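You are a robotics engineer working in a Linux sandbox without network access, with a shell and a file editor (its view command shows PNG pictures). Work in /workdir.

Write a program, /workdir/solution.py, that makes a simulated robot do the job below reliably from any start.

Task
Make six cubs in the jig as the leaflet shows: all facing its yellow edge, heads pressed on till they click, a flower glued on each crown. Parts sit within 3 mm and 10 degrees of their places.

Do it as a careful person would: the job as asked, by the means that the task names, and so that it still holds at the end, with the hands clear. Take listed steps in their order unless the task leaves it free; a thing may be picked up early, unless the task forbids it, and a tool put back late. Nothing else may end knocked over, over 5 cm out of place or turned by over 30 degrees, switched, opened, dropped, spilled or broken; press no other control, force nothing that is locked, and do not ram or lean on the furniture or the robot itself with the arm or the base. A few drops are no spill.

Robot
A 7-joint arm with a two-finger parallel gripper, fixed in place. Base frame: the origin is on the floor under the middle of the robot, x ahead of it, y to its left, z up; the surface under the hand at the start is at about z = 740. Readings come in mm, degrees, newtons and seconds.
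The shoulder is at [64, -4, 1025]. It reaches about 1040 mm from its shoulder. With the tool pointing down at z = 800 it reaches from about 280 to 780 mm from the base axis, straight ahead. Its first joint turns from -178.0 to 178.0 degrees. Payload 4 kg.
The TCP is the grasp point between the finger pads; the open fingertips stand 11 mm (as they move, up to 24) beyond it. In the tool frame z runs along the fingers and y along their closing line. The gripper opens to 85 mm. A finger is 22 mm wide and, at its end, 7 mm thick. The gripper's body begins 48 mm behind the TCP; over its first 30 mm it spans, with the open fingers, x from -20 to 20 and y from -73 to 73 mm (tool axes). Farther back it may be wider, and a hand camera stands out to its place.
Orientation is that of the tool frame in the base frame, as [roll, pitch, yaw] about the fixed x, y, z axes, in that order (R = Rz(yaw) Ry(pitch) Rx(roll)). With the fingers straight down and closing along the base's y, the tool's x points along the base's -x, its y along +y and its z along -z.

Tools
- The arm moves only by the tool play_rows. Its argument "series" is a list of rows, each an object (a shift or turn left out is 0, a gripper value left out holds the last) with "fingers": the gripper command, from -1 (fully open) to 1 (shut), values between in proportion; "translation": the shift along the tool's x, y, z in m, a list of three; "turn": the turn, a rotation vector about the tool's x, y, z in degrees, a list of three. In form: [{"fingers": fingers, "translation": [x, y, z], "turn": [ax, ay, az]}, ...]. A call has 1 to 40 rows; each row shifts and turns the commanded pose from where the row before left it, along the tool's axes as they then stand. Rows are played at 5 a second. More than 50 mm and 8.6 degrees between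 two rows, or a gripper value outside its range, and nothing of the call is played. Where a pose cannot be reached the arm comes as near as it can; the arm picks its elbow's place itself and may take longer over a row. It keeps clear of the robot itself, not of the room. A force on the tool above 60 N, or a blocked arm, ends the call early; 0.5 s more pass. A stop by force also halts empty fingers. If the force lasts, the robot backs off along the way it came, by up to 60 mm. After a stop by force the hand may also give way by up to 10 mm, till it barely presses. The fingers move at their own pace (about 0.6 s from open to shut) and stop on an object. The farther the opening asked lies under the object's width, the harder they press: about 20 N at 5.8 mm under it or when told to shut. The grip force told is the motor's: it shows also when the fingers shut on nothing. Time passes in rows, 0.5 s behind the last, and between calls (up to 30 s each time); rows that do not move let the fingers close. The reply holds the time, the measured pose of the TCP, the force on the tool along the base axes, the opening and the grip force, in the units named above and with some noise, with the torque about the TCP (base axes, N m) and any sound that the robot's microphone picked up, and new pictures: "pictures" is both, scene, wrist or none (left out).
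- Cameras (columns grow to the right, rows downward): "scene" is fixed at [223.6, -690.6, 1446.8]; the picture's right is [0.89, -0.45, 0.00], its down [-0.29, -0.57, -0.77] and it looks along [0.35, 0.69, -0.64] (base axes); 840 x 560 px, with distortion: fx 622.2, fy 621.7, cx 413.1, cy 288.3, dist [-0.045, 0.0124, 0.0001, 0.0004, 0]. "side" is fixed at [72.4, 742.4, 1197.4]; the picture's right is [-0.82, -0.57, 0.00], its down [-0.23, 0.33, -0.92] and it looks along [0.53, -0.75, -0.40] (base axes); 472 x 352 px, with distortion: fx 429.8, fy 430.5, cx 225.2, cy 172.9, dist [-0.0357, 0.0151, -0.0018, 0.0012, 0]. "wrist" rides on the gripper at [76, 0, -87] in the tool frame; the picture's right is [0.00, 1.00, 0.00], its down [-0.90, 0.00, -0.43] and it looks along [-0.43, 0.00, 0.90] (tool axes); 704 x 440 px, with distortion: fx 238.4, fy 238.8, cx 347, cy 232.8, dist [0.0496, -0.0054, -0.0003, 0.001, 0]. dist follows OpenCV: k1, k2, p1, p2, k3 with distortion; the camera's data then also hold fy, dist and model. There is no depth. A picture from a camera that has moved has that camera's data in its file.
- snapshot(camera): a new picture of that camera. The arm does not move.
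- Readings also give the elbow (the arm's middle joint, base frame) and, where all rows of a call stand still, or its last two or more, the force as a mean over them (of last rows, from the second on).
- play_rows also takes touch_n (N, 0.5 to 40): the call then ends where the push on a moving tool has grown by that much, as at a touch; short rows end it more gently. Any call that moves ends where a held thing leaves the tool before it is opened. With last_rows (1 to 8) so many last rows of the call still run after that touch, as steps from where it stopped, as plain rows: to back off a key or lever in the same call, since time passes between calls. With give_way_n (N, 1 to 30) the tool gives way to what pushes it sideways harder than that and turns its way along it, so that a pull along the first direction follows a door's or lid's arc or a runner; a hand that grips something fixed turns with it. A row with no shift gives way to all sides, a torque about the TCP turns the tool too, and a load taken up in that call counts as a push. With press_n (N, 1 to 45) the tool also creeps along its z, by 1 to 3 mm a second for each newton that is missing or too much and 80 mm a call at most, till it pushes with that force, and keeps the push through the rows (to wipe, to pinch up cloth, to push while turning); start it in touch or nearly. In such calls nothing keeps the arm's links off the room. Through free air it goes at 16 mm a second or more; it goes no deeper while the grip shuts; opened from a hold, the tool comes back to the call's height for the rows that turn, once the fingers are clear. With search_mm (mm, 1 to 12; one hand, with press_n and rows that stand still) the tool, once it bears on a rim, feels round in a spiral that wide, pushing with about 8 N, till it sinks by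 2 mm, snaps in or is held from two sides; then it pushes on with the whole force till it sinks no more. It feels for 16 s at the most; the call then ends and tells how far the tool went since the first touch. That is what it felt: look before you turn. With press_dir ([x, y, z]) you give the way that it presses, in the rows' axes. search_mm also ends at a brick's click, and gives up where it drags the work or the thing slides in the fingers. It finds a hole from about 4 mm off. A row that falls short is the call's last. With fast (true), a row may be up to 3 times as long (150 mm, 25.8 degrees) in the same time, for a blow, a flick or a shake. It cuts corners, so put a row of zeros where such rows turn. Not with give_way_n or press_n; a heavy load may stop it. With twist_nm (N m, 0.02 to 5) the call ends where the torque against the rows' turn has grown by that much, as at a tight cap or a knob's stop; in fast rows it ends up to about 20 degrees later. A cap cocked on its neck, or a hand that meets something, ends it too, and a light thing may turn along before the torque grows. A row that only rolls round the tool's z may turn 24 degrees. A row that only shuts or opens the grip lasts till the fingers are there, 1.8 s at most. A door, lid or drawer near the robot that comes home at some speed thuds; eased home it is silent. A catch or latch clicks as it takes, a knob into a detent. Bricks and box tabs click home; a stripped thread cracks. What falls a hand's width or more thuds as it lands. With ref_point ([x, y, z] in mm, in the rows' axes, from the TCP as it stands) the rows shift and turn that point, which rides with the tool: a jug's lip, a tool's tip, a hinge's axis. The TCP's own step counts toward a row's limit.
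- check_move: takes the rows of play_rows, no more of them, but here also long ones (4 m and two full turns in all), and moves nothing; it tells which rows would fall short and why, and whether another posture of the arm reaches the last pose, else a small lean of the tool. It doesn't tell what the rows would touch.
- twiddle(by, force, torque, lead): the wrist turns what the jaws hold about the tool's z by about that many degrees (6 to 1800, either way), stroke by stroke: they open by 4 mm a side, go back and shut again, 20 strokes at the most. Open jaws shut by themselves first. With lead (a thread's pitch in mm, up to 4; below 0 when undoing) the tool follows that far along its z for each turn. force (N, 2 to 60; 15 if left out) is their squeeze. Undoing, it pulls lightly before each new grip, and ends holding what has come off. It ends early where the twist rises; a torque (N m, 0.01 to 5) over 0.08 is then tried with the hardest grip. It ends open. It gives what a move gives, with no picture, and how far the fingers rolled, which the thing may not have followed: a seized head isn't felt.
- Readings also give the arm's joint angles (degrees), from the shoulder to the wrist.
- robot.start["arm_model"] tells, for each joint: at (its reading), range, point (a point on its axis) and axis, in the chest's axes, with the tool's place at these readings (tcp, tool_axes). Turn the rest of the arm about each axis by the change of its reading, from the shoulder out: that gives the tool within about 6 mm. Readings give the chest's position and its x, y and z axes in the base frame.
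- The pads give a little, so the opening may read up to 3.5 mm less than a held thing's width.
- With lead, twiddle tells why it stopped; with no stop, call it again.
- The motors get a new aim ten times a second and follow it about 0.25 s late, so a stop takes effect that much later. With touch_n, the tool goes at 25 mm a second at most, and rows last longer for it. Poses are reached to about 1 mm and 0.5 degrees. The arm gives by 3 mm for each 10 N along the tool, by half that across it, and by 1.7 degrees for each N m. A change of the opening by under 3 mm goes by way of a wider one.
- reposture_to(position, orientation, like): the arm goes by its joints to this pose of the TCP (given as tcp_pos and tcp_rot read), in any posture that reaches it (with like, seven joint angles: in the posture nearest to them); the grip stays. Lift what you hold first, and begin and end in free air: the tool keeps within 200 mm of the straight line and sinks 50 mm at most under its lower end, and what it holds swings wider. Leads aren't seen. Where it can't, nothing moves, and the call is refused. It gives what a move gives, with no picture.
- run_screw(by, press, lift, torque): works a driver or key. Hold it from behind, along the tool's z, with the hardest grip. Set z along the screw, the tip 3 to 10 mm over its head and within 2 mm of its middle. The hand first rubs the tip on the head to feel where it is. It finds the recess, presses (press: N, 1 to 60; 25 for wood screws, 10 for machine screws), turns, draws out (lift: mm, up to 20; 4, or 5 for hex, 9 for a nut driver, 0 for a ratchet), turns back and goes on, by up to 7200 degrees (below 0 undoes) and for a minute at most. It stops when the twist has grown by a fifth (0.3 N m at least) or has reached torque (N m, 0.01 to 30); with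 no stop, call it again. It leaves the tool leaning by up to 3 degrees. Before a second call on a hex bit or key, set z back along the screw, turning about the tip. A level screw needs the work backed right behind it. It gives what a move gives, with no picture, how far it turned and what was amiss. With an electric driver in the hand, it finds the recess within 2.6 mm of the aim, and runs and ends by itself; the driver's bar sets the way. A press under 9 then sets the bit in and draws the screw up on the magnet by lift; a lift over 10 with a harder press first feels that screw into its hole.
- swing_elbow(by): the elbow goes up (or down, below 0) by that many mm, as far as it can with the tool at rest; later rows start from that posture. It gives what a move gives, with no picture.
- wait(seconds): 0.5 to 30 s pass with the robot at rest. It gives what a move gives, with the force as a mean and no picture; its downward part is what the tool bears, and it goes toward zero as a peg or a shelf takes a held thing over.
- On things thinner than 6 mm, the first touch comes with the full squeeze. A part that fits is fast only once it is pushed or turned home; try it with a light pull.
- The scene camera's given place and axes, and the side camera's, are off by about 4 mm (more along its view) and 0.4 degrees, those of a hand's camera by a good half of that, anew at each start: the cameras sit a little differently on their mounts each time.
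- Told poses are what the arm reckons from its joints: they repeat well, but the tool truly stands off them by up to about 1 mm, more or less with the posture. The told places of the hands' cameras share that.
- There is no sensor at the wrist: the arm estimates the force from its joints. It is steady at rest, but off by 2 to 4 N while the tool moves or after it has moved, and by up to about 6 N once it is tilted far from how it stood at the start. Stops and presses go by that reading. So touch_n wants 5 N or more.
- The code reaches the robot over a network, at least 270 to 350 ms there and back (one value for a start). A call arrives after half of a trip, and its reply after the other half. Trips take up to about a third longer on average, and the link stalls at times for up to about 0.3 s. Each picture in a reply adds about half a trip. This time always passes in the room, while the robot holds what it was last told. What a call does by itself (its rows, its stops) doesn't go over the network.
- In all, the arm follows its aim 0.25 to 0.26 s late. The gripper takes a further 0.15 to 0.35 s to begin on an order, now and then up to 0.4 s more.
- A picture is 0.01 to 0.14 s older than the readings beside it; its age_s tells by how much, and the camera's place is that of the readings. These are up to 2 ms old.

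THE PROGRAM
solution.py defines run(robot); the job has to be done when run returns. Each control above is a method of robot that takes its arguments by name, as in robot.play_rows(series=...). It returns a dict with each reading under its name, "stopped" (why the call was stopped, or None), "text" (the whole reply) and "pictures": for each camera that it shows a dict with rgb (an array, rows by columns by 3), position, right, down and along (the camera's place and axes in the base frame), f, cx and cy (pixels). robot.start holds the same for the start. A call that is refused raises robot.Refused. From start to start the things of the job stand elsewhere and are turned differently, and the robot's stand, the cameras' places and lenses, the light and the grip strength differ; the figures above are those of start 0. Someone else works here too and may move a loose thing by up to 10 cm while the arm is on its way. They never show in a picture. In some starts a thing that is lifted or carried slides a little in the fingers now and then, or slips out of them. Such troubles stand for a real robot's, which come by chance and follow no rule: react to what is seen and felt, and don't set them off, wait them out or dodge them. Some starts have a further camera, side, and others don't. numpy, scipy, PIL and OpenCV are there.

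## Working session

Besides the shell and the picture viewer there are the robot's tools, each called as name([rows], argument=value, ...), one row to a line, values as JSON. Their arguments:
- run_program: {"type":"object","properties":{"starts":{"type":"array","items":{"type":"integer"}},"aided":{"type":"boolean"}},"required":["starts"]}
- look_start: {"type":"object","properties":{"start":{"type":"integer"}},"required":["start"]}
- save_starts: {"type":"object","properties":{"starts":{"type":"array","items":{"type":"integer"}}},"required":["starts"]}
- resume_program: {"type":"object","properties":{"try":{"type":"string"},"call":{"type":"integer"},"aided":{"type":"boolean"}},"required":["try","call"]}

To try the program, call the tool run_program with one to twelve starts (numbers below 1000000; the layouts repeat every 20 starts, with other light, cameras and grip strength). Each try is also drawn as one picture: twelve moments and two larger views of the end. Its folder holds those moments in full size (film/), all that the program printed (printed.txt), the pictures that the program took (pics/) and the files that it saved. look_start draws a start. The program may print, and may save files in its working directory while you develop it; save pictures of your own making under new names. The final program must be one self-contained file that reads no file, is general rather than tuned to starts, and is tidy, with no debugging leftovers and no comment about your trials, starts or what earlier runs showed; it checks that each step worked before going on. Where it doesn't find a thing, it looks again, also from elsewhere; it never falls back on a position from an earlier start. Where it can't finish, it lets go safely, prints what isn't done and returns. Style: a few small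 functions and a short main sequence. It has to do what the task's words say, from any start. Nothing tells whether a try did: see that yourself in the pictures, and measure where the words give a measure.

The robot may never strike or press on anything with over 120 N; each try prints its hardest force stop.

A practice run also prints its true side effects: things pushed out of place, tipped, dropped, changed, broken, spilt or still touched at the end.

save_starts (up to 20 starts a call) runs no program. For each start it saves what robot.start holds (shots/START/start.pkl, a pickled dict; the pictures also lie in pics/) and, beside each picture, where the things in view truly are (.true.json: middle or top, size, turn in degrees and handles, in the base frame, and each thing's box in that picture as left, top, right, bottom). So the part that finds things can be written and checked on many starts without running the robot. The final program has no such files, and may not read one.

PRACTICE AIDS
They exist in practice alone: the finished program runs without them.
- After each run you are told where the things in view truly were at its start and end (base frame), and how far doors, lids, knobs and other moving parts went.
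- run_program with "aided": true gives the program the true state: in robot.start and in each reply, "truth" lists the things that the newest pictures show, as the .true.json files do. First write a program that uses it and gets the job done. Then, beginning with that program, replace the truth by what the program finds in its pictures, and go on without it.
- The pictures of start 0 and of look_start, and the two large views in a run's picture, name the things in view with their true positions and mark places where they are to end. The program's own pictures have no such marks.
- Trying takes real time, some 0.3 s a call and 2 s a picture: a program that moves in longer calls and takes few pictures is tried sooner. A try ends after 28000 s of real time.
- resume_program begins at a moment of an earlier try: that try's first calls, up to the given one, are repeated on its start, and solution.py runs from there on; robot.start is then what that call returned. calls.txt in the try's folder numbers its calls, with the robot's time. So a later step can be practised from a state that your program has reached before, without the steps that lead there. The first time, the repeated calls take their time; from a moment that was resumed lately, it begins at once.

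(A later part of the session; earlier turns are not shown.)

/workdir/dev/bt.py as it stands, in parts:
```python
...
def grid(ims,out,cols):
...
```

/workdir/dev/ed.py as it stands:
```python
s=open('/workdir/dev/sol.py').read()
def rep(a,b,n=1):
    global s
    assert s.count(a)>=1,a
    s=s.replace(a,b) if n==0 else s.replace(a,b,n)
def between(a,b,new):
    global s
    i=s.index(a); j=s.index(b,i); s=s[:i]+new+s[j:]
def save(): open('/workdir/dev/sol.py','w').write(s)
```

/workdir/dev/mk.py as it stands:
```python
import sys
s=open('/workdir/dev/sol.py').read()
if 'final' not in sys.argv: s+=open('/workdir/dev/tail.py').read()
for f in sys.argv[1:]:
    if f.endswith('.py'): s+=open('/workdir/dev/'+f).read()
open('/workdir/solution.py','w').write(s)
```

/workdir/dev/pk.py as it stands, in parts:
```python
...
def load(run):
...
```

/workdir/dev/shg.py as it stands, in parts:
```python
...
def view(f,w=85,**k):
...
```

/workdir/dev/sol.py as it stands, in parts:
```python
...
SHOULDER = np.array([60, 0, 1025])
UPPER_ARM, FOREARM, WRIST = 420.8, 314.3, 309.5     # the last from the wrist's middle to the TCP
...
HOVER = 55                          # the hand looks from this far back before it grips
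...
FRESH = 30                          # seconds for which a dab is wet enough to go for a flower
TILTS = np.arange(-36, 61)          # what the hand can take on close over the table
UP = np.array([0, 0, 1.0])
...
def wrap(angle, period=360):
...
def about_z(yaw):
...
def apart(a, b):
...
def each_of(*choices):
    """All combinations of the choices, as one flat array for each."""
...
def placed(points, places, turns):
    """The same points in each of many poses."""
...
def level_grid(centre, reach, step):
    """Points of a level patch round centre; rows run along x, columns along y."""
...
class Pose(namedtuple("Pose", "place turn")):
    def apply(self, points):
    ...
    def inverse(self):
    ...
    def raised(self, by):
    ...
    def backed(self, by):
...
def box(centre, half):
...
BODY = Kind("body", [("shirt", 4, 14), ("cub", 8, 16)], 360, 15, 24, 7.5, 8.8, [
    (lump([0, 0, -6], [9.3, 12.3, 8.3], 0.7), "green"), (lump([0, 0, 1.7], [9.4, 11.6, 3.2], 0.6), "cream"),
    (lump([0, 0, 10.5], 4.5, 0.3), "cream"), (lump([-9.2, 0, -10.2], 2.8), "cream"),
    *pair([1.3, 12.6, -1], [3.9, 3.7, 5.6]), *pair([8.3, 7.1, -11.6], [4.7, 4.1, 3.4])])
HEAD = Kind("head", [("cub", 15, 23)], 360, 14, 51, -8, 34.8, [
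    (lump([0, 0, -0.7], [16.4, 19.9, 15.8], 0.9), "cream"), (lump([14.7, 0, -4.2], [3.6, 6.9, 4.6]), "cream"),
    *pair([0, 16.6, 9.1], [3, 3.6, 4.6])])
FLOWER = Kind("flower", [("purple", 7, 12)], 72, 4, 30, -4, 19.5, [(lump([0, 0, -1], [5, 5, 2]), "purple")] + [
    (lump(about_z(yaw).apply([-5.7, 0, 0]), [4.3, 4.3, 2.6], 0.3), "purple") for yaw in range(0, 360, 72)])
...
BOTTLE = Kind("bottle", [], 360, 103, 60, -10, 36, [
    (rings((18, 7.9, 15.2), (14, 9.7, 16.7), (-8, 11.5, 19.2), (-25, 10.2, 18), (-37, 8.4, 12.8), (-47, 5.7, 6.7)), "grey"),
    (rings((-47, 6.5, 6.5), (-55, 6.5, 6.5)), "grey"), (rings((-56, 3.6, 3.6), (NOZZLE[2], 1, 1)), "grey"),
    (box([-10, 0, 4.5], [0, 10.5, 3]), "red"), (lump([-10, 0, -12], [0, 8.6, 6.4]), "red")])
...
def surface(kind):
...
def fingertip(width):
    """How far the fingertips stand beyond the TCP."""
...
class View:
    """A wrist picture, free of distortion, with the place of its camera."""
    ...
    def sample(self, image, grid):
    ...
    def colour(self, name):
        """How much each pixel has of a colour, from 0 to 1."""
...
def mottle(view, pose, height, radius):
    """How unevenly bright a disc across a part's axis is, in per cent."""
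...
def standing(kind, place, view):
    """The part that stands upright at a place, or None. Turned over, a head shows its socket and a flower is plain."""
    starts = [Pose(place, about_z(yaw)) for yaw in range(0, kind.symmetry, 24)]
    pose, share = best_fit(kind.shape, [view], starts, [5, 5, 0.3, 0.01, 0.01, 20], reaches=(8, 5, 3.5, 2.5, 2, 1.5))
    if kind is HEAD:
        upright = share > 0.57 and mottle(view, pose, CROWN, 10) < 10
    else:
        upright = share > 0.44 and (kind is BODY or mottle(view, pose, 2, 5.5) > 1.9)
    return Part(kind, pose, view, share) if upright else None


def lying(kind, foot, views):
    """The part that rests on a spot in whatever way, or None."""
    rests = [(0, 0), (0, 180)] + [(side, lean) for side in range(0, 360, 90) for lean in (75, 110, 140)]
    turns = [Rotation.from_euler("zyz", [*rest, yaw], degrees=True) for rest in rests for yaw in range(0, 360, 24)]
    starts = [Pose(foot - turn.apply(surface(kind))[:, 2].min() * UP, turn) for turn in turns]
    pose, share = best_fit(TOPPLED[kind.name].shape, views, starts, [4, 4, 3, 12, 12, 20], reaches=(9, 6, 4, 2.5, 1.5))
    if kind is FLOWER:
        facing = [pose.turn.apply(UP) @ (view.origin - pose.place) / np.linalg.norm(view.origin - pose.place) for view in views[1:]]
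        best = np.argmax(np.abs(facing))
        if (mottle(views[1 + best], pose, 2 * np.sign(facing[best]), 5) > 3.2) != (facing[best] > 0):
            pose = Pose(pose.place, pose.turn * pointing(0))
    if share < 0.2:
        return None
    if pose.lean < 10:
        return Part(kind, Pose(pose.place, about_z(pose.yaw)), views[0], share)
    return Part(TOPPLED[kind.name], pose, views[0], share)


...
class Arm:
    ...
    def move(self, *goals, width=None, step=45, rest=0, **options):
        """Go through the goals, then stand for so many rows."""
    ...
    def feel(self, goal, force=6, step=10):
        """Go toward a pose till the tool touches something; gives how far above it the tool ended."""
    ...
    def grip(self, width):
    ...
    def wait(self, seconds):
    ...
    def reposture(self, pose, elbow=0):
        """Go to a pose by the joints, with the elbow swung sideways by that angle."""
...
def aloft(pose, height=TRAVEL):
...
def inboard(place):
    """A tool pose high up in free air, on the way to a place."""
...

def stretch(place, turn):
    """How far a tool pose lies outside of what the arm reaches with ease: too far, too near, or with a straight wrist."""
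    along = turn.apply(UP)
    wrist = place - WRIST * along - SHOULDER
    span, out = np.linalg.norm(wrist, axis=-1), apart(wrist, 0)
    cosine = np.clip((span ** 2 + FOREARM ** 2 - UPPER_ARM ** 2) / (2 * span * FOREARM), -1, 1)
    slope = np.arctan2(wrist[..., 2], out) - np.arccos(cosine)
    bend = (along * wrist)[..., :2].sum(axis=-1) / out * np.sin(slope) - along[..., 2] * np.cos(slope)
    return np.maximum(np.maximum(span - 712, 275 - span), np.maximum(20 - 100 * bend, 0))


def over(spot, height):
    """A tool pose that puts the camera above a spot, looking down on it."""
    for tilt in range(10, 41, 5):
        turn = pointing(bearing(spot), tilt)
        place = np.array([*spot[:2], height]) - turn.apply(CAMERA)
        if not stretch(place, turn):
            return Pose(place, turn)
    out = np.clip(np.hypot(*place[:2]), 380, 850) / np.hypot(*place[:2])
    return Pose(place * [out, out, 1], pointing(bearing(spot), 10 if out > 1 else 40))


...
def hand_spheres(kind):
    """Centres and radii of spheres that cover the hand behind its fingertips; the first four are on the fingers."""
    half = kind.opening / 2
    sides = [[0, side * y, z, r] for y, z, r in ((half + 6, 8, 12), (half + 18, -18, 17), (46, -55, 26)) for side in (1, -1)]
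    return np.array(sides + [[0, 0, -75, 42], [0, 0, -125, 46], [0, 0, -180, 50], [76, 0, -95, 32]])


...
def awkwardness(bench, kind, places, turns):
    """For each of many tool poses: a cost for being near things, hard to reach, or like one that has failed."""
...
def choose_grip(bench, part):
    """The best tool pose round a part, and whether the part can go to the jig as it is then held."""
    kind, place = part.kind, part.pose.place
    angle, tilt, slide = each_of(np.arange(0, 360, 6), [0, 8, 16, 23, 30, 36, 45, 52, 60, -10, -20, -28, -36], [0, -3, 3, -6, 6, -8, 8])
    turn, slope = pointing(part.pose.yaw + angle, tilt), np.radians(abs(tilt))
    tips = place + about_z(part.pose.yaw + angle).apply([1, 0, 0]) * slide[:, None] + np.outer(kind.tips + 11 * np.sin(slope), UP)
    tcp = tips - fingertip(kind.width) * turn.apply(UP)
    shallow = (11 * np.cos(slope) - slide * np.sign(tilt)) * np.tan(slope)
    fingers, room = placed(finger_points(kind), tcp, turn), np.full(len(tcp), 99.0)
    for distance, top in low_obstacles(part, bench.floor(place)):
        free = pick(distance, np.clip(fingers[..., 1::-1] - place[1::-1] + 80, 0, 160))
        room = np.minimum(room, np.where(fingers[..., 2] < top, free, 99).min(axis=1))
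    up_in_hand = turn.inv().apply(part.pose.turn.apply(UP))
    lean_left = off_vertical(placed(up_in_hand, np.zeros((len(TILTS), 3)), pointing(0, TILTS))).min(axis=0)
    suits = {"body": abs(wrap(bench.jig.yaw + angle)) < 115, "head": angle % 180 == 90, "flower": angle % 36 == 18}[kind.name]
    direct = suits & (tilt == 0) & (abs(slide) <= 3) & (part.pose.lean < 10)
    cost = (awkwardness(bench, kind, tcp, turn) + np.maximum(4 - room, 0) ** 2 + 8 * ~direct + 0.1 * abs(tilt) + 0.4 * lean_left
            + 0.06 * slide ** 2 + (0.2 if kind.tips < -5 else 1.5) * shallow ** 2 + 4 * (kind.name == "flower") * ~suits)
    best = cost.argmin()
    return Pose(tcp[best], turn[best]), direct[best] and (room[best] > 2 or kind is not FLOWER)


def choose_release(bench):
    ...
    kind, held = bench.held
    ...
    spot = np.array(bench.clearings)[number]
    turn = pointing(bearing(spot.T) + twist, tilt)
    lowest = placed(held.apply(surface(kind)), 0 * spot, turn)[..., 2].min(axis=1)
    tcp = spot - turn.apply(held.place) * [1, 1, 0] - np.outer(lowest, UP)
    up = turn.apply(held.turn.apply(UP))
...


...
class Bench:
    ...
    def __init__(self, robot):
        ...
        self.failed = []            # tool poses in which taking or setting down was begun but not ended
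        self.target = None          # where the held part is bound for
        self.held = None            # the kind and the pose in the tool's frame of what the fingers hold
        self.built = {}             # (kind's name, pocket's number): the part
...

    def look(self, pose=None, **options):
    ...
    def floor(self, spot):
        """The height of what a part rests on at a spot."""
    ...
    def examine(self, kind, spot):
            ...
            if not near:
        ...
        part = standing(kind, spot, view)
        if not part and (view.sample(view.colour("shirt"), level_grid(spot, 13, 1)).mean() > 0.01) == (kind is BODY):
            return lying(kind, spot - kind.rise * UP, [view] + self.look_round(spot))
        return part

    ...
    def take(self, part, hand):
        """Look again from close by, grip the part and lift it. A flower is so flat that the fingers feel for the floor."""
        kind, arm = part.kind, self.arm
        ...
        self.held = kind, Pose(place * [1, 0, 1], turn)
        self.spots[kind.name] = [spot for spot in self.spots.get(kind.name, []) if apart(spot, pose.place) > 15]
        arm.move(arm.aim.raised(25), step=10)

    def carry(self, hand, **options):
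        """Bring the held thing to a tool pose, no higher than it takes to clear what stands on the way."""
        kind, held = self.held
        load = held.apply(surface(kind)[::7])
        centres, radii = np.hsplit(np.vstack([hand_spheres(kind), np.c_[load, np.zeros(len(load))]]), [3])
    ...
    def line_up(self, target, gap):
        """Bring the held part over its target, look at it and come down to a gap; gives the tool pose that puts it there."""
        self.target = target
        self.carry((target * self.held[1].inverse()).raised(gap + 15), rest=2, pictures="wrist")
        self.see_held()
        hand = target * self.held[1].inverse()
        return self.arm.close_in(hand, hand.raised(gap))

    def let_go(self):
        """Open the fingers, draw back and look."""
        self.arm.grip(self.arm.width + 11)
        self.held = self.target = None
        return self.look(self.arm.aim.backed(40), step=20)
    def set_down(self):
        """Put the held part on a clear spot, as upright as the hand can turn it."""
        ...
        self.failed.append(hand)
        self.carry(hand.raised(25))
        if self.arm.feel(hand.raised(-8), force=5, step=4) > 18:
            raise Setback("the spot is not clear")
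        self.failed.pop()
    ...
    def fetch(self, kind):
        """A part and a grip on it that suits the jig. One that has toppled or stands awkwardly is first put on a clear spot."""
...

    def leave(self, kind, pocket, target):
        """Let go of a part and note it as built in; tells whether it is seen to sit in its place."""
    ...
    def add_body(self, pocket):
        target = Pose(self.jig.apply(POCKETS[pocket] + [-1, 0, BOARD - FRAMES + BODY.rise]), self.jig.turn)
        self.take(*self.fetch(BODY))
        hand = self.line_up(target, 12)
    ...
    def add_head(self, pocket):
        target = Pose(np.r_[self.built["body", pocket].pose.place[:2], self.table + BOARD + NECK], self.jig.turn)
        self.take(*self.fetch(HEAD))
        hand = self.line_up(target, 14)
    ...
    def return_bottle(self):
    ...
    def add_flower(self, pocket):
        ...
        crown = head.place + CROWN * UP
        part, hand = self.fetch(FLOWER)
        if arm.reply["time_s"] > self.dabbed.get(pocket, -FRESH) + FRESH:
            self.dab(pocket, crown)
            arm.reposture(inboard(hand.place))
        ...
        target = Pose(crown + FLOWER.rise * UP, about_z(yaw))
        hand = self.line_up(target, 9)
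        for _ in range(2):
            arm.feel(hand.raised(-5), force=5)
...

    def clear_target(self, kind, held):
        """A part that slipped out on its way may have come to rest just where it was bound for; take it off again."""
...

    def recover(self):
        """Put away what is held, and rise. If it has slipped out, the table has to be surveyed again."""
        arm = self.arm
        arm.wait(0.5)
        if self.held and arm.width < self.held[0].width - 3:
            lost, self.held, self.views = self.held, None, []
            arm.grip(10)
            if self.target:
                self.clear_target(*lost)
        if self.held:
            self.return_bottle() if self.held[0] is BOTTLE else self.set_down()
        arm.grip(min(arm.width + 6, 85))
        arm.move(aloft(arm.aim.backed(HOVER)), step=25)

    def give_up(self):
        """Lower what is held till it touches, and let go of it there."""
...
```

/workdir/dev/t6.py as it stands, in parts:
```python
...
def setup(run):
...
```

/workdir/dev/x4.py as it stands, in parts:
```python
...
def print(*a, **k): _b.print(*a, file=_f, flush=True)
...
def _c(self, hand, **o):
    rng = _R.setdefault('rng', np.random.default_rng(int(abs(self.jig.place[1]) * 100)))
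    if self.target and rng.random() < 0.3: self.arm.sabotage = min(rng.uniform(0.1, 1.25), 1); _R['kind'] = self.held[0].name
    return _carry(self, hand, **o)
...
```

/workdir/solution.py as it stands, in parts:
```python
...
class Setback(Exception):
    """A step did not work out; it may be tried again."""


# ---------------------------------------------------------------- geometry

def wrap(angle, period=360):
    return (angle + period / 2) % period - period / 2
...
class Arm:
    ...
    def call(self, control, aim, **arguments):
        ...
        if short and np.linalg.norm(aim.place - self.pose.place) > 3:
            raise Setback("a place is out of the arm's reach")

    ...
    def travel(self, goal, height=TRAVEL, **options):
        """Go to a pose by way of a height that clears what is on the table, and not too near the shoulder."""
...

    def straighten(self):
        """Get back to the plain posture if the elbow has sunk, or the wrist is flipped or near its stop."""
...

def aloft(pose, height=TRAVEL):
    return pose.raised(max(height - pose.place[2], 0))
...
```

```bash
cd /workdir/dev; grep -n "LYING flower" ../runs/025_start9/dbg.txt | head -4; n=$(grep -n "LYING flower" ../runs/025_start9/dbg.txt | sed -n 2p | cut -d: -f1); sed -n "$((n-3)),$((n+50))p" ../runs/025_start9/dbg.txt | cut -c1-200; python - <<'E'
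import pickle
s=pickle.load(open('/workdir/shots/0/start.pkl','rb'))
for j in s['arm_model']['joints'] if 'joints' in s['arm_model'] else s['arm_model']: print(j)
E
```

```text
963:    LYING flower (array([ 491.6, -132.8,  744. ]), 179, np.float64(0.68))
988:    LYING flower (array([426.6, -65.9, 744.3]), 180, np.float64(0.73))
1013:    LYING flower (array([422. , -69.7, 744.3]), 179, np.float64(0.77))
1038:    LYING flower (array([424.3, -62.2, 744.5]), 179, np.float64(0.74))
599 t1673 look<look_round<examine n19 [420.9 -80.4 834.5] [ 180.   10. -109.] F [-0. -1. -1.] w 84.7 0.1 q [-27, 27, -8, 118, -10, 35, -80]  
600 t1680 look<look_round<examine n33 [425.  -50.2 834.3] [-180.   10.   91.] F [-2. -1. -1.] w 84.7 0.1 q [-30, 34, -42, 118, 46, 47, 47]  
    fit lying flower [426.6 -65.9 744.3] yaw 12.3 lean 0.4 share 0.73 | true [427.0, -67.0, 744.0] yaw 119 tilt 180 err [-0.4  1.1  0.3] -35
    LYING flower (array([426.6, -65.9, 744.3]), 180, np.float64(0.73))
    choose_grip [(array([429.1, -60.4, 766.1]), np.float64(66.3), 36), np.False_]
601 t1692 look<take<fetch n13 [442.  -31.  810.8] [-180.   36.   66.] F [-4. -0.  0.] w 31.9 0.1 q [-2, 49, -30, 99, 47, 75, 12]  
    fit take flower [426.8 -65.8 744.4] yaw 11.3 lean 179.6 share 0.50 | true [427.0, -67.0, 744.0] yaw 119 tilt 180 err [-0.2  1.2  0.4] -36
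602 t1693 close_in<take<fetch n1 [429.3 -60.3 798.4] [180.  36.  65.] F [-1.  1. -0.] w 31.9 0.0 q [-5, 49, -28, 103, 49, 71, 11]  
603 t1695 feel<take<fetch n4 [428.8 -60.2 765.4] [180.  36.  65.] F [-1.  1.  1.] w 31.9 0.4 q [-4, 53, -27, 103, 52, 68, 8] STOP 
604 t1696 take<fetch<add_flower n1 [429.9 -60.9 766.6] [180.  36.  65.] F [-2.  1. -0.] w 31.9 0.2 q [-5, 53, -27, 103, 52, 68, 8]  
605 t1698 grip<take<fetch n1 [429.8 -60.9 766.5] [180.  36.  65.] F [-1.  1. -0.] w 19.6 32.9 q [-5, 53, -27, 103, 52, 68, 8]  
      held ower [ 7.8 -0.  22.1] tilt 180 rel yaw 54
606 t1699 take<fetch<add_flower n3 [429.8 -60.9 790.8] [180.  36.  65.] F [-1.  0. -0.] w 19.6 33.3 q [-5, 50, -28, 103, 50, 71, 11]  
      held ower [ 7.4  0.  21.6] tilt 180 rel yaw 54
    choose_release [(array([ 415.6, -103. ,  752.9]), np.float64(79.2), 60)]
607 t1703 carry<set_down<fetch n15 [ 415.9 -103.1  777.5] [180. -60.  79.] F [ 2. -1.  1.] w 19.6 32.8 q [-87, 89, -69, 97, 26, 62, 98]  
      held ower [ 7.3 -0.2 21.7] tilt 84 rel yaw -8
608 t1705 feel<set_down<fetch n9 [ 415.9 -103.   761.5] [-180.  -60.   79.] F [ 1. -1.  3.] w 19.6 33.2 q [-86, 91, -68, 96, 27, 61, 99] STOP 
      held ower [ 7.3 -0.1 21.6] tilt 84 rel yaw -8
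609 t1706 grip<let_go<set_down n1 [ 415.9 -103.   761.5] [-180.  -60.   79.] F [ 1. -1.  2.] w 30.4 0.1 q [-86, 91, -68, 96, 27, 61, 99]  
610 t1712 look<let_go<set_down n21 [ 409.5 -137.1  780.9] [-180.  -60.   79.] F [2. 0. 2.] w 30.4 0.0 q [-88, 89, -70, 92, 25, 67, 100]  
611 t1714 straighten<find<fetch n5 [ 409.4 -137.1  989.8] [-180.  -60.   79.] F [ 2. -1. -2.] w 30.4 0.1 q [-90, 71, -85, 91, 11, 79, 89]  
612 t1719 reposture<straighten<find n0 [ 409.4 -136.9  990. ] [180.   0. -19.] F [ 1. -2. -1.] w 30.4 0.1 q [-41, 14, -24, 102, 6, 64, -4]  
613 t1722 look<examine<find n7 [360.8 -68.1 910.7] [180. -10. -11.] F [ 1. -2.  0.] w 84.7 0.1 q [-38, 6, -27, 130, 5, 33, -4]  
    fit standing flower [421.9 -69.7 745.8] yaw 27.8 lean 0.0 share 0.81 | true [423.0, -71.0, 744.0] yaw 135 tilt 180 err [-1.1  1.3  1.8] -35
614 t1727 look<look_round<examine n19 [416.9 -83.9 834.3] [-180.   10. -109.] F [ 0. -0. -0.] w 84.7 0.1 q [-28, 27, -8, 119, -10, 34, -79]  
615 t1735 look<look_round<examine n33 [421.5 -54.  833.9] [180.  10.  91.] F [-2. -1. -0.] w 84.7 0.0 q [-30, 33, -41, 119, 46, 45, 48]  
    fit lying flower [422.  -69.7 744.3] yaw 99.2 lean 0.9 share 0.77 | true [423.0, -71.0, 744.0] yaw 135 tilt 180 err [-1.   1.3  0.3] -36
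    LYING flower (array([422. , -69.7, 744.3]), 179, np.float64(0.77))
    choose_grip [(array([422.9, -63.7, 766.1]), np.float64(81.2), 36), np.False_]
616 t1747 look<take<fetch n12 [427.9 -31.2 810.8] [-180.   36.   82.] F [-1. -1.  0.] w 32.5 0.0 q [-1, 46, -32, 110, 56, 70, 13]  
    fit take flower [422.  -69.6 744.4] yaw 99.7 lean 179.1 share 0.43 | true [423.0, -71.0, 744.0] yaw 135 tilt 180 err [-1.   1.4  0.4] -35
617 t1749 close_in<take<fetch n1 [422.7 -62.9 798.2] [180.  36.  82.] F [-0. -1. -1.] w 32.5 0.1 q [-4, 46, -30, 114, 60, 65, 13]  
618 t1751 feel<take<fetch n4 [423.9 -63.2 765.4] [-180.   36.   82.] F [-0.  0.  2.] w 32.5 0.0 q [-3, 51, -29, 113, 63, 63, 9] STOP 
619 t1752 take<fetch<add_flower n1 [422.5 -63.5 765.9] [-180.   36.   81.] F [-0. -1.  1.] w 32.5 0.0 q [-3, 51, -29, 113, 63, 63, 9]  
620 t1754 grip<take<fetch n1 [422.6 -63.4 766.2] [180.  36.  81.] F [-0. -1.  1.] w 19.6 32.0 q [-3, 51, -29, 113, 63, 63, 9]  
      held ower [ 7.7  0.4 21.9] tilt 180 rel yaw 54
621 t1755 take<fetch<add_flower n3 [422.5 -63.7 791.3] [180.  36.  81.] F [-1. -1.  0.] w 19.6 10.1 q [-4, 47, -30, 113, 60, 65, 12]  
      held ower [ 7.  -0.4 22.4] tilt 180 rel yaw 54
    choose_release [(array([ 415.7, -102.7,  753.4]), np.float64(79.2), 60)]
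622 t1759 carry<set_down<fetch n15 [ 415.5 -103.   778.2] [-180.  -60.   79.] F [4. 1. 0.] w 19.6 33.1 q [-86, 88, -68, 97, 24, 61, 99]  
      held ower [ 8.2  0.1 22.4] tilt 84 rel yaw -7
623 t1761 feel<set_down<fetch n9 [ 414.8 -102.1  761.5] [-180.  -60.   79.] F [ 2. -1.  3.] w 19.6 32.8 q [-86, 89, -66, 96, 25, 60, 100] STOP 
      held ower [ 7.4 -0.1 21.7] tilt 84 rel yaw -8
624 t1764 grip<let_go<set_down n1 [ 414.8 -103.9  761.6] [-180.  -60.   79.] F [ 2.  0. -1.] w 30.4 0.0 q [-86, 89, -66, 96, 25, 60, 101]  
625 t1768 look<let_go<set_down n21 [ 408.4 -138.1  781.7] [-180.  -60.   79.] F [ 1. -0.  2.] w 30.4 0.1 q [-88, 87, -68, 92, 23, 67, 102]  
626 t1771 straighten<find<fetch n5 [ 407.9 -137.1  990. ] [-180.  -60.   79.] F [ 3. -0. -1.] w 30.4 0.2 q [-90, 69, -82, 91, 8, 78, 91]  
627 t1777 reposture<straighten<find n0 [ 408.2 -135.7  990.3] [-180.   -0.  -18.] F [-1.  1. -2.] w 30.4 0.1 q [-41, 14, -25, 102, 6, 64, -3]  
628 t1779 look<examine<find n7 [361.2 -68.6 910.8] [-180.  -10.  -11.] F [ 0. -2. -0.] w 85.1 0.1 q [-39, 6, -28, 130, 5, 33, -2]  
    fit standing flower [424.5 -62.2 745.8] yaw 32.4 lean 0.0 share 0.78 | true [425.0, -63.0, 744.0] yaw 141 tilt 180 err [-0.5  0.8  1.8] 35
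629 t1784 look<look_round<examine n19 [418.9 -76.6 834.6] [ 180.   10. -108.] F [ 0. -0. -0.] w 85.1 0.0 q [-27, 27, -8, 118, -10, 34, -80]  
630 t1792 look<look_round<examine n34 [422.9 -46.  833.9] [-180.   10.   92.] F [-0. -2. -0.] w 85.1 0.0 q [-28, 33, -41, 118, 46, 46, 47]  
    fit lying flower [424.3 -62.2 744.5] yaw -110.9 lean 179.1 share 0.74 | true [425.0, -63.0, 744.0] yaw 141 tilt 180 err [-0.7  0.8  0.5] -36
    LYING flower (array([424.3, -62.2, 744.5]), 179, np.float64(0.74))
at
range
point
axis
slides
tcp
tool_axes
```

```bash
cd /workdir/dev; cat bt.py ds.py | head -70; grep -h "fit standing flower" ../runs/025_start3/dbg.txt | cut -c1-170 | head -20; ls ../runs | wc -l; ls ../runs/*/pics.pkl | wc -l
```

```text
import sys,re; from pk import *; import sol; from sol import *
np.set_printoptions(suppress=True,precision=1,linewidth=200)
def state(run):
    t=open(f'/workdir/runs/{run}/dbg.txt').read()
    tint=eval(re.findall(r'colour_cast (.*)',t)[-1]); 
    array=np.array
    mount,jig=eval(re.findall(r'calibrate (.*)',t)[-1])
    return tint,mount,jig,t
def tcp(d): return Pose(np.array(d['tcp_pos']),Rotation.from_euler('xyz',d['tcp_rot'],degrees=True))
def overlay(shape,pose,v,label='',size=300):
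    allp=np.vstack([p for p,_ in shape]); c=pose.apply(allp.mean(0)); rad=np.linalg.norm(allp-allp.mean(0),axis=1).max()+9
    u=v.project(c); k=size/2/(rad*v.focal[0]/np.linalg.norm(c-v.origin)); M=np.array([[k,0,size/2-k*u[0]],[0,k,size/2-k*u[1]]])
    im=cv2.warpAffine(v.rgb[:,:,::-1].astype(np.uint8),M,(size,size),flags=cv2.INTER_CUBIC)
    for p in v.project(pose.apply(outline(shape,pose,v)[0]))[::2]: cv2.circle(im,tuple(int(x) for x in np.clip((M@[*p,1])*8,-9999,9999)),5,(0,0,255),-1,cv2.LINE_AA,3)
    cv2.putText(im,label,(2,12),0,.42,(255,0,0)); return im
def grid(ims,out,cols):
    ims=list(ims)
    while len(ims)%cols: ims.append(ims[0]*0)
    cv2.imwrite(out,np.vstack([np.hstack(ims[i:i+cols]) for i in range(0,len(ims),cols)]))
if __name__=='__main__':
    shape=[(p-[0,0,103],c) for p,c in BOTTLE]; noz=NOZZLE-[0,0,103]; ims=[]
    nominal=Pose(np.zeros(3),pointing(180,-27)).backed(12).inverse()
    for run in ('015_start2','015_start3','015_start4','015_start5'):
        tint,mount,jig,t=state(run); D=load(run)
        for n,d in D.items():
            if d['where'][:1]==['take_bottle'] or d['where'][:2]==['look','dab']:
                v=View(d,tint,mount); T=tcp(d)
                starts=[T*nominal*Pose(np.array([a*0.4,0,0]),Rotation.from_rotvec([0,a,0],degrees=True)) for a in (-10,-5,0,5,10)]
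                pose,share=best_fit(shape,[v],starts,[3,2,1.5,4,5,6],reaches=(6,4,3,2,1.5,1.5))
                h=(T*nominal).inverse()*pose
                print(run[-1],n,d['where'][0][:4],round(share,2),h.place,h.turn.as_rotvec(degrees=True),'noz',h.apply(noz)-noz)
                if run[-1] in '45': ims.append(overlay(shape,pose,v,f'{run[-1]} {n} {share:.2f}',260))
    grid(ims[:21],'a.png',7)
from bt import *
import glob,ast,os
def samples():
    if os.path.exists('/tmp/ds.pkl'): return pickle.load(open('/tmp/ds.pkl','rb'))
    out=[]
    for run in sorted(glob.glob('/workdir/runs/020_*')):
        run=run.split('/')[-1]; t=open(f'/workdir/runs/{run}/dbg.txt').read(); D=load(run)
        tint=[float(x) for x in re.findall(r'colour_cast \[array\(\[(.*?)\]',t)[-1].split(',')]
        V=[View(D[n],(0,0),np.zeros(6)) for n in range(2,10)]; tint=colour_cast(V)
        for v in V: v.tint=tint
        close=[View(d,tint,np.zeros(6)) for d in D.values() if d['where'][:2]==['look','get_bearings']]
        mount,jig=calibrate(V+close,find_jig(V,740))
        for m in re.finditer(r'SAMPLE (\d+) (\w+) (\[.*?\]) (\d+) (\S+)',t):
            n=int(m[1]); c=np.array(ast.literal_eval(m[3]))
            if c[2]<700: continue
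            ns=[k for k in D if n<=k<=n+4 and D[k]['where']==['look']][:3]
            out.append(dict(run=run[9:],n=n,kind=m[2],c=c,tilt=int(m[4]),yaw=float(m[5]),reps=[D[k] for k in ns],tint=tint,mount=mount))
    pickle.dump(out,open('/tmp/ds.pkl','wb')); return out
def crop(v,c,size=130,rad=27):
    u=v.project(c); k=size/2/(rad*v.focal[0]/np.linalg.norm(c-v.origin)); M=np.array([[k,0,size/2-k*u[0]],[0,k,size/2-k*u[1]]])
    return cv2.warpAffine(v.rgb[:,:,::-1].astype(np.uint8),M,(size,size),flags=cv2.INTER_CUBIC)
if __name__=='__main__':
    S=samples(); ims=[]; seen={}
    for s in sorted(S,key=lambda s:(s['kind'],s['tilt'])):
        key=(s['kind'],s['tilt']); seen[key]=seen.get(key,0)+1
        if seen[key]>(3 if s['tilt']==180 else 2 if s['tilt'] in (123,107,113,71) else 1) or len(s['reps'])<3: continue
        for d in s['reps']:
            im=crop(View(d,s['tint'],s['mount']),s['c'],140,16 if s['kind']=='flower' else 27); cv2.putText(im,f"{s['run']}/{s['n']} t{s['tilt']} z{s['c'][2]:.0f}",(2,11),0,.38,(0,0,255)); ims.append(im)
    print(seen); grid(ims,'a.png',9)
    fit standing flower [362.8  95.2 746. ] yaw 25.8 lean 0.0 share 0.83 | true [363.0, 96.0, 744.0] yaw -117 tilt 0 err [-0.2 -0.8  2. ] -1
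    fit standing flower [447.2 -47.  746. ] yaw 40.9 lean 0.0 share 0.85 | true [448.0, -46.0, 744.0] yaw 112 tilt 0 err [-0.8 -1.   2. ] 1
    fit standing flower [737.9 224.  746. ] yaw 22.2 lean 0.0 share 0.85 | true [738.0, 225.0, 744.0] yaw -121 tilt 0 err [-0.1 -1.   2. ] -1
    fit standing flower [428.6 155.6 746. ] yaw 37.5 lean 0.0 share 0.79 | true [429.0, 157.0, 744.0] yaw -106 tilt 0 err [-0.4 -1.4  2. ] -1
    fit standing flower [544.3 111.4 809.4] yaw -12.9 lean 0.0 share 0.16 
    fit standing flower [508.6 120.2 760. ] yaw 42.3 lean 0.0 share 0.72 | true [509.0, 121.0, 758.0] yaw -101 tilt 0 err [-0.4 -0.8  2. ] -1
    fit standing flower [420.4  78.5 746. ] yaw -9.9 lean 0.0 share 0.79 | true [421.0, 79.0, 744.0] yaw -84 tilt 0 err [-0.6 -0.5  2. ] 2
    fit standing flower [417.1  -5.2 746. ] yaw 11.9 lean 0.0 share 0.78 | true [417.0, -5.0, 744.0] yaw 12 tilt 0 err [ 0.1 -0.2  2. ] -0
    fit standing flower [599.7 -22.  809.3] yaw 7.5 lean 0.0 share 0.22 
    fit standing flower [528.7  10.1 760. ] yaw 14.6 lean 0.0 share 0.71 | true [529.0, 11.0, 758.0] yaw -95 tilt 180 err [-0.3 -0.9  2. ] -34
    fit standing flower [528.3  10.1 760. ] yaw 12.9 lean 0.0 share 0.71 | true [529.0, 11.0, 758.0] yaw -95 tilt 180 err [-0.7 -0.9  2. ] 36
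    fit standing flower [419.4  40.2 746. ] yaw 67.9 lean 0.0 share 0.85 | true [420.0, 41.0, 744.0] yaw -111 tilt 180 err [-0.6 -0.8  2. ] 35
    fit standing flower [421.2  29.  746. ] yaw 5.0 lean 0.0 share 0.85 | true [422.0, 29.0, 744.0] yaw -102 tilt 180 err [-0.8 -0.   2. ] 35
    fit standing flower [417.4  20.1 746. ] yaw 32.1 lean 0.0 share 0.83 | true [418.0, 21.0, 744.0] yaw 69 tilt 180 err [-0.6 -0.9  2. ] 35
    fit standing flower [424.3  22.4 746. ] yaw 81.7 lean 0.0 share 0.80 | true [425.0, 23.0, 744.0] yaw 47 tilt 180 err [-0.7 -0.6  2. ] 35
    fit standing flower [418.3 -16.4 746. ] yaw 32.4 lean 0.0 share 0.81 | true [419.0, -16.0, 744.0] yaw 70 tilt 180 err [-0.7 -0.4  2. ] 34
    fit standing flower [425.5 -21.9 746. ] yaw 14.3 lean 0.0 share 0.80 | true [426.0, -21.0, 744.0] yaw -167 tilt 180 err [-0.5 -0.9  2. ] -35
    fit standing flower [419.5 -18.7 746. ] yaw 37.8 lean 0.0 share 0.83 | true [420.0, -18.0, 744.0] yaw 1 tilt 180 err [-0.5 -0.7  2. ] -35
    fit standing flower [422.4 -12.7 746. ] yaw 17.9 lean 0.0 share 0.75 | true [423.0, -12.0, 744.0] yaw 126 tilt 180 err [-0.6 -0.7  2. ] 36
    fit standing flower [421.5 -18.4 746. ] yaw 31.6 lean 0.0 share 0.85 | true [422.0, -18.0, 744.0] yaw 139 tilt 180 err [-0.5 -0.4  2. ] -35
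67
39
```

```bash
cd /workdir/dev; cat > fl1.py <<'E'
from t6 import *
import glob
from multiprocessing import Pool
def one(run):
    try: D,tint,mount,jig=setup(run)
    except Exception as e: return []
    t=open(f'/workdir/runs/{run}/dbg.txt').read().split('\n'); n=0; out=[]
    for l in t:
        m=re.match(r'(\d+) t',l)
        if m: n=int(m[1])
        m=re.match(r'\s+fit (standing|take|lying) flower \[(.*?)\] yaw (\S+) lean (\S+) share (\S+) \| true .* tilt (\d+)',l)
        if m and n in D and int(m[6]) in (0,1,179,180) and float(m[5])>0.3:
            v=View(D[n],tint,mount); p=Pose(np.array([float(x) for x in m[2].split()]),about_z(float(m[3])))
            if p.place[2]>790: continue
            g=level_grid(p.place+[0,0,2 if m[1]!='standing' else 0],12,0.5)
            out.append(dict(run=run,n=n,who=m[1],flip=int(m[6])>90,mot=mottle(v,p,2,5.5),im=v.sample(v.rgb,g),dist=np.linalg.norm(v.origin-p.place),yaw=p.yaw))
    return out
if __name__=='__main__':
    runs=[r.split('/')[-2] for r in sorted(glob.glob('/workdir/runs/02[15]*/pics.pkl'))]
    R=sum(Pool(4).map(one,runs),[]); pickle.dump(R,open('/tmp/fl.pkl','wb'))
    for who in ('standing','take','lying'):
        for f in (0,1):
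            x=np.array([r['mot'] for r in R if r['who']==who and r['flip']==f]); print(who,f,len(x),np.percentile(x,[0,5,50,95,100]) if len(x) else '')
E
nproc; time python fl1.py
```

```text
2
standing 0 139 [ 3.8  4.1  6.5  9.3 20.5]
standing 1 111 [0.5 0.5 0.7 0.9 2.5]
take 0 139 [ 4.7  5.4  7.4 12.3 27.2]
take 1 111 [ 2.7  4.8  7.7 10.1 12. ]
lying 0 3 [ 6.3  7.2 14.7 29.5 31.1]
lying 1 110 [1.1 1.6 2.3 3.6 5.1]
real	0m50.747s
user	1m19.395s
sys	0m11.937s
```

```bash
cd /workdir/dev; python - <<'E'
from t6 import *
R=pickle.load(open('/tmp/fl.pkl','rb')); ims=[]
for who,f in (('standing',0),('standing',1),('lying',0),('lying',1),('take',0),('take',1)):
    x=sorted([r for r in R if r['who']==who and r['flip']==f],key=lambda r:r['mot'])
    for i in np.linspace(0,len(x)-1,8).astype(int):
        im=cv2.resize(x[i]['im'][:,:,::-1].astype(np.uint8),(130,130),interpolation=cv2.INTER_CUBIC); cv2.putText(im,f"{x[i]['run'][9:]} {x[i]['mot']:.1f}",(2,11),0,.4,(0,0,255)); ims.append(im)
grid(ims,'a.png',8)
E
```

```text
(no output)
```

View /workdir/dev/a.png

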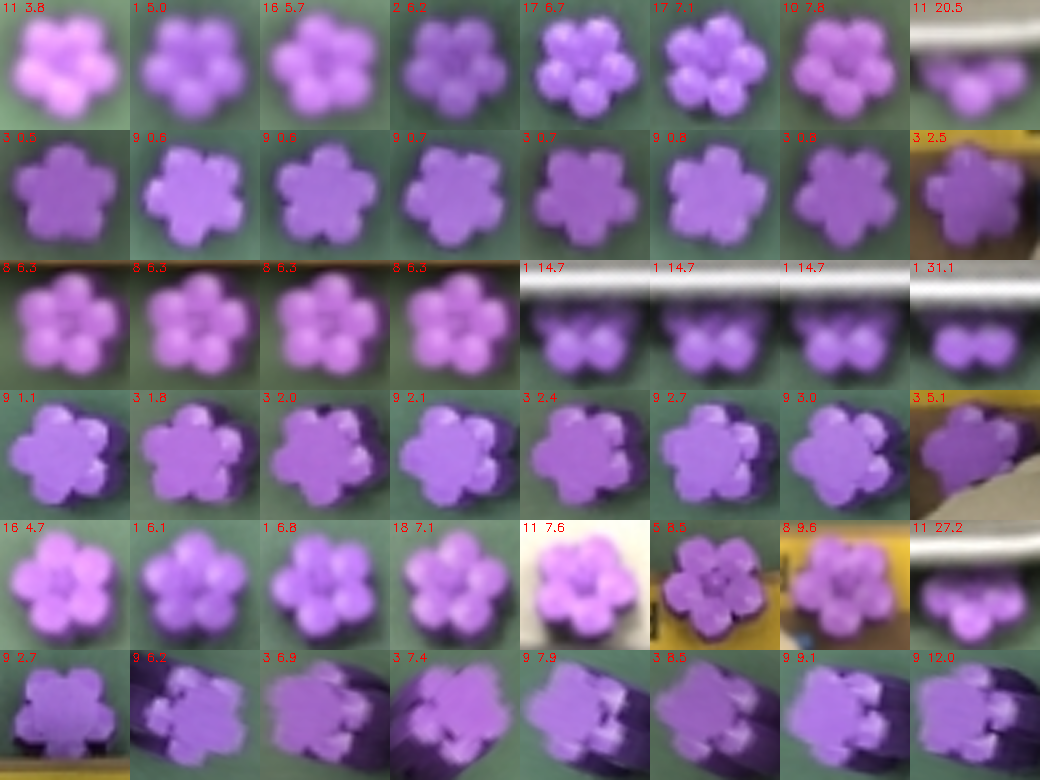

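```bash
cd /workdir/dev; cp sol.py sol_v5.py; python - <<'E'
from ed import *
rep('TILTS = np.arange(-36, 61) ','TILTS = np.arange(-45, 71) ')
rep("mottle(view, pose, 2, 5.5) > 1.9)","mottle(view, pose, 2, 5.5) > 2.8)")
rep("for lean in (75, 110, 140)]","for lean in (30, 75, 110, 140)]")
# stretch: also a wrist bent too far
between('def stretch(','def over(','''def stretch(place, turn):
    """How far a tool pose lies outside of what the arm reaches with ease: too far, too near, or the wrist's bend."""
    along = turn.apply(UP)
    wrist = place - WRIST * along - SHOULDER
    span, out = np.linalg.norm(wrist, axis=-1), apart(wrist, 0)
    cosine = np.clip((span ** 2 + FOREARM ** 2 - UPPER_ARM ** 2) / (2 * span * FOREARM), -1, 1)
    slope = np.arctan2(wrist[..., 2], out) - np.arccos(cosine)
    outward = (along * wrist)[..., :2].sum(axis=-1) / out
    bent = outward * np.sin(slope) - along[..., 2] * np.cos(slope)
    straight = outward * np.cos(slope) + along[..., 2] * np.sin(slope)
    return np.max([span - 712, 275 - span, 20 - 100 * bent, -40 - 100 * straight, 0 * span], axis=0)


''')
rep("[[0, 0, -75, 42], [0, 0, -125, 46], [0, 0, -180, 50], [76, 0, -95, 32]])",
    "[[76, 0, -95, 32], [0, 0, -75, 42]] + [[0, 0, -z, 48] for z in (125, 180, 240, 300)])")
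rep("""    angle, tilt, slide = each_of(np.arange(0, 360, 6), [0, 8, 16, 23, 30, 36, 45, 52, 60, -10, -20, -28, -36], [0, -3, 3, -6, 6, -8, 8])
""","""    angle, tilt, slide = each_of(np.arange(0, 360, 6), [0, 8, 16, 23, 30, 36, 45, 52, 60, 68, -10, -20, -28, -36, -44],
                                 [0, -3, 3, -6, 6, -8, 8])
""")
rep("""    cost = (awkwardness(bench, kind, tcp, turn) + np.maximum(4 - room, 0) ** 2 + 8 * ~direct + 0.1 * abs(tilt) + 0.4 * lean_left
            + 0.06 * slide ** 2 + (0.2 if kind.tips < -5 else 1.5) * shallow ** 2 + 4 * (kind.name == "flower") * ~suits)
""","""    cost = (awkwardness(bench, kind, tcp, turn) + np.maximum(4 - room, 0) ** 2 + 8 * ~direct + 0.1 * abs(tilt)
            + 0.4 * lean_left + 20 * (lean_left > 70) + 0.06 * slide ** 2 + (0.2 if kind.tips < -5 else 1.5) * shallow ** 2
            + 4 * (kind.name == "flower") * ~suits)
""")
rep("""    lowest = placed(held.apply(surface(kind)), 0 * spot, turn)[..., 2].min(axis=1)
""","""    ends = np.vstack([held.apply(surface(kind)[::3]), box(fingertip(kind.width) * UP, [11, 0, 0])])
    lowest = placed(ends, 0 * spot, turn)[..., 2].min(axis=1)
""")
rep("""        self.target = None          # where the held part is bound for
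""","""        self.bound = None           # of the part on its way to the jig: its kind, its target and the tool pose there
""")
rep("""        if not part and (view.sample(view.colour("shirt"), level_grid(spot, 13, 1)).mean() > 0.01) == (kind is BODY):
""","""        shirt = view.sample(view.colour("shirt"), level_grid(spot, 13, 1)).mean() > 0.01
        if not part and (shirt == (kind is BODY) or self.floor(spot) > self.table):
""")
rep('''"""Look again from close by, grip the part and lift it. A flower''','''"""Look again from close by and grip the part. A flower''')
rep("""if apart(spot, pose.place) > 15]
        arm.move(arm.aim.raised(25), step=10)
""","""if apart(spot, pose.place) > 15]
""")
rep('''        """Bring the held thing to a tool pose, no higher than it takes to clear what stands on the way."""
        kind, held = self.held
''','''        """Lift the held thing and bring it to a tool pose, no higher than it takes to clear what stands on the way."""
        kind, held = self.held
        self.arm.move(self.arm.aim.raised(25), step=10)
''')
rep("""        self.target = target
        self.carry((target * self.held[1].inverse()).raised(gap + 15), rest=2, pictures="wrist")
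""","""        hand = target * self.held[1].inverse()
        self.bound = self.held[0], target, hand
        self.carry(hand.raised(gap + 15), rest=2, pictures="wrist")
""")
rep("self.held = self.target = None","self.held = self.bound = None")
rep("""        self.carry(hand.raised(25))
        if self.arm.feel(hand.raised(-8), force=5, step=4) > 18:
""","""        self.carry(hand.raised(55))
        if self.arm.feel(hand.raised(-8), force=5, step=4) > 18:
""")
rep("""    def leave(self""",'''    def fallen_in(self):
        """A part that slipped out on its way may stand just where it was bound for; gives it and a grip on it, or None."""
        if self.bound:
            (kind, target, hand), self.bound = self.bound, None
            if part := standing(kind, target.place, self.look(over(target.place, self.table + 270), width=85)):
                pose = Pose(part.pose.place, about_z(target.yaw + wrap(part.pose.yaw - target.yaw, kind.symmetry)))
                return part._replace(pose=pose), pose * target.inverse() * hand
        return None

    def leave(self''')
rep("self.take(*self.fetch(BODY))","self.take(*(self.fallen_in() or self.fetch(BODY)))")
rep("self.take(*self.fetch(HEAD))","self.take(*(self.fallen_in() or self.fetch(HEAD)))")
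rep("""        part, hand = self.fetch(FLOWER)
        if arm.reply["time_s"] > self.dabbed.get(pocket, -FRESH) + FRESH:
""","""        fallen = self.fallen_in()
        part, hand = fallen or self.fetch(FLOWER)
        if not fallen and arm.reply["time_s"] > self.dabbed.get(pocket, -FRESH) + FRESH:
""")
rep("        hand = self.line_up(target, 9)\n","        hand = target * self.held[1].inverse() if fallen else self.line_up(target, 9)\n")
between("    def clear_target(","    def give_up(",'''    def recover(self):
        """Put away what is held, and rise. If it has slipped out, the table has to be surveyed again."""
        arm = self.arm
        arm.wait(0.5)
        if self.held and arm.width < self.held[0].width - 3:
            self.held, self.views = None, []
        if self.held:
            self.return_bottle() if self.held[0] is BOTTLE else self.set_down()
        arm.grip(min(arm.width + 6, 85))
        with suppress(Setback):
            arm.move(aloft(arm.aim.backed(HOVER)), step=25)
        arm.reposture(inboard(arm.aim.place))

''')
save()
E
sed -i 's/if self.target and/if self.bound and/' x4.py; python lint.py; grep -n "target" sol.py | head -40
```

```text
unused {'run'}
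132 1074
666:        self.bound = None           # of the part on its way to the jig: its kind, its target and the tool pose there
858:    def line_up(self, target, gap):
859:        """Bring the held part over its target, look at it and come down to a gap; gives the tool pose that puts it there."""
860:        hand = target * self.held[1].inverse()
861:        self.bound = self.held[0], target, hand
864:        hand = target * self.held[1].inverse()
899:            (kind, target, hand), self.bound = self.bound, None
900:            if part := standing(kind, target.place, self.look(over(target.place, self.table + 270), width=85)):
901:                pose = Pose(part.pose.place, about_z(target.yaw + wrap(part.pose.yaw - target.yaw, kind.symmetry)))
902:                return part._replace(pose=pose), pose * target.inverse() * hand
905:    def leave(self, kind, pocket, target):
907:        self.built[kind.name, pocket] = Part(kind, target, None, 0)
909:        starts = [target, Pose(target.place, about_z(target.yaw + 180))]
910:        for look in (self.let_go, lambda: self.look(over(target.place, self.table + 250), width=85)):
912:            if share > 0.22 and apart(pose.place, target.place) < 2.5 and abs(wrap(pose.yaw - target.yaw, kind.symmetry)) < 8:
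918:        target = Pose(self.jig.apply(POCKETS[pocket] + [-1, 0, BOARD - FRAMES + BODY.rise]), self.jig.turn)
920:        hand = self.line_up(target, 12)
924:        if not self.leave(BODY, pocket, target):
927:            self.spots["body"].insert(0, target.place)
931:        target = Pose(np.r_[self.built["body", pocket].pose.place[:2], self.table + BOARD + NECK], self.jig.turn)
933:        hand = self.line_up(target, 14)
937:                return self.leave(HEAD, pocket, target)
1003:        target = Pose(crown + FLOWER.rise * UP, about_z(yaw))
1004:        hand = target * self.held[1].inverse() if fallen else self.line_up(target, 9)
1013:                return self.leave(FLOWER, pocket, target)
```

```bash
cd /workdir/dev; python - <<'E'
from ed import *
rep('''    """A step did not work out; it may be tried again."""
''','''    """A step did not work out; it may be tried again."""


class OutOfReach(Setback):
    """The arm fell short of a pose."""
''')
rep('raise Setback("a place is out of the arm\'s reach")','raise OutOfReach("a place is out of the arm\'s reach")')
between("    def straighten(self):","def aloft(",'''    def straighten(self, anyway=False):
        """Get back to the plain posture if the elbow has sunk, or the wrist is flipped or near its stop."""
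        _, _, elbow, _, roll, bend, twist = self.reply["joint angles"]
        if anyway or abs(elbow) > 65 or abs(roll) > 100 or bend < 0 or abs(twist) > 140:
            with suppress(OutOfReach):
                self.travel(Pose(inboard(self.aim.place).place, self.aim.turn))
            self.reposture(inboard(self.aim.place))


''')
rep("""        with suppress(Setback):
            arm.move(aloft(arm.aim.backed(HOVER)), step=25)
        arm.reposture(inboard(arm.aim.place))
""","""        with suppress(OutOfReach):
            arm.move(aloft(arm.aim.backed(HOVER)), step=25)
        arm.straighten(anyway=True)
""")
save()
E
python lint.py; python mk.py final; cp ../solution.py clean_v6.py; python -c "import ast;ast.parse(open('/workdir/solution.py').read())"; python mk.py
```

```text
unused {'run'}
132 1079
```

```bash
cd /workdir/dev; python mk.py final; tail -5 ../solution.py; md5sum ../solution.py
```

```text
    for (name, pocket), part in bench.built.items():
        if not part.share:
            print(f"The {name} in place {pocket + 1} is fixed on, but does not seem to sit right.")
    if trouble:
        print(f"Stopped: {trouble}. Not done:", ", ".join(f"{name} {pocket + 1}" for name, pocket in bench.missing()))
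4004beae5f69ab9d6ae0bc92495e34b3  ../solution.py
```

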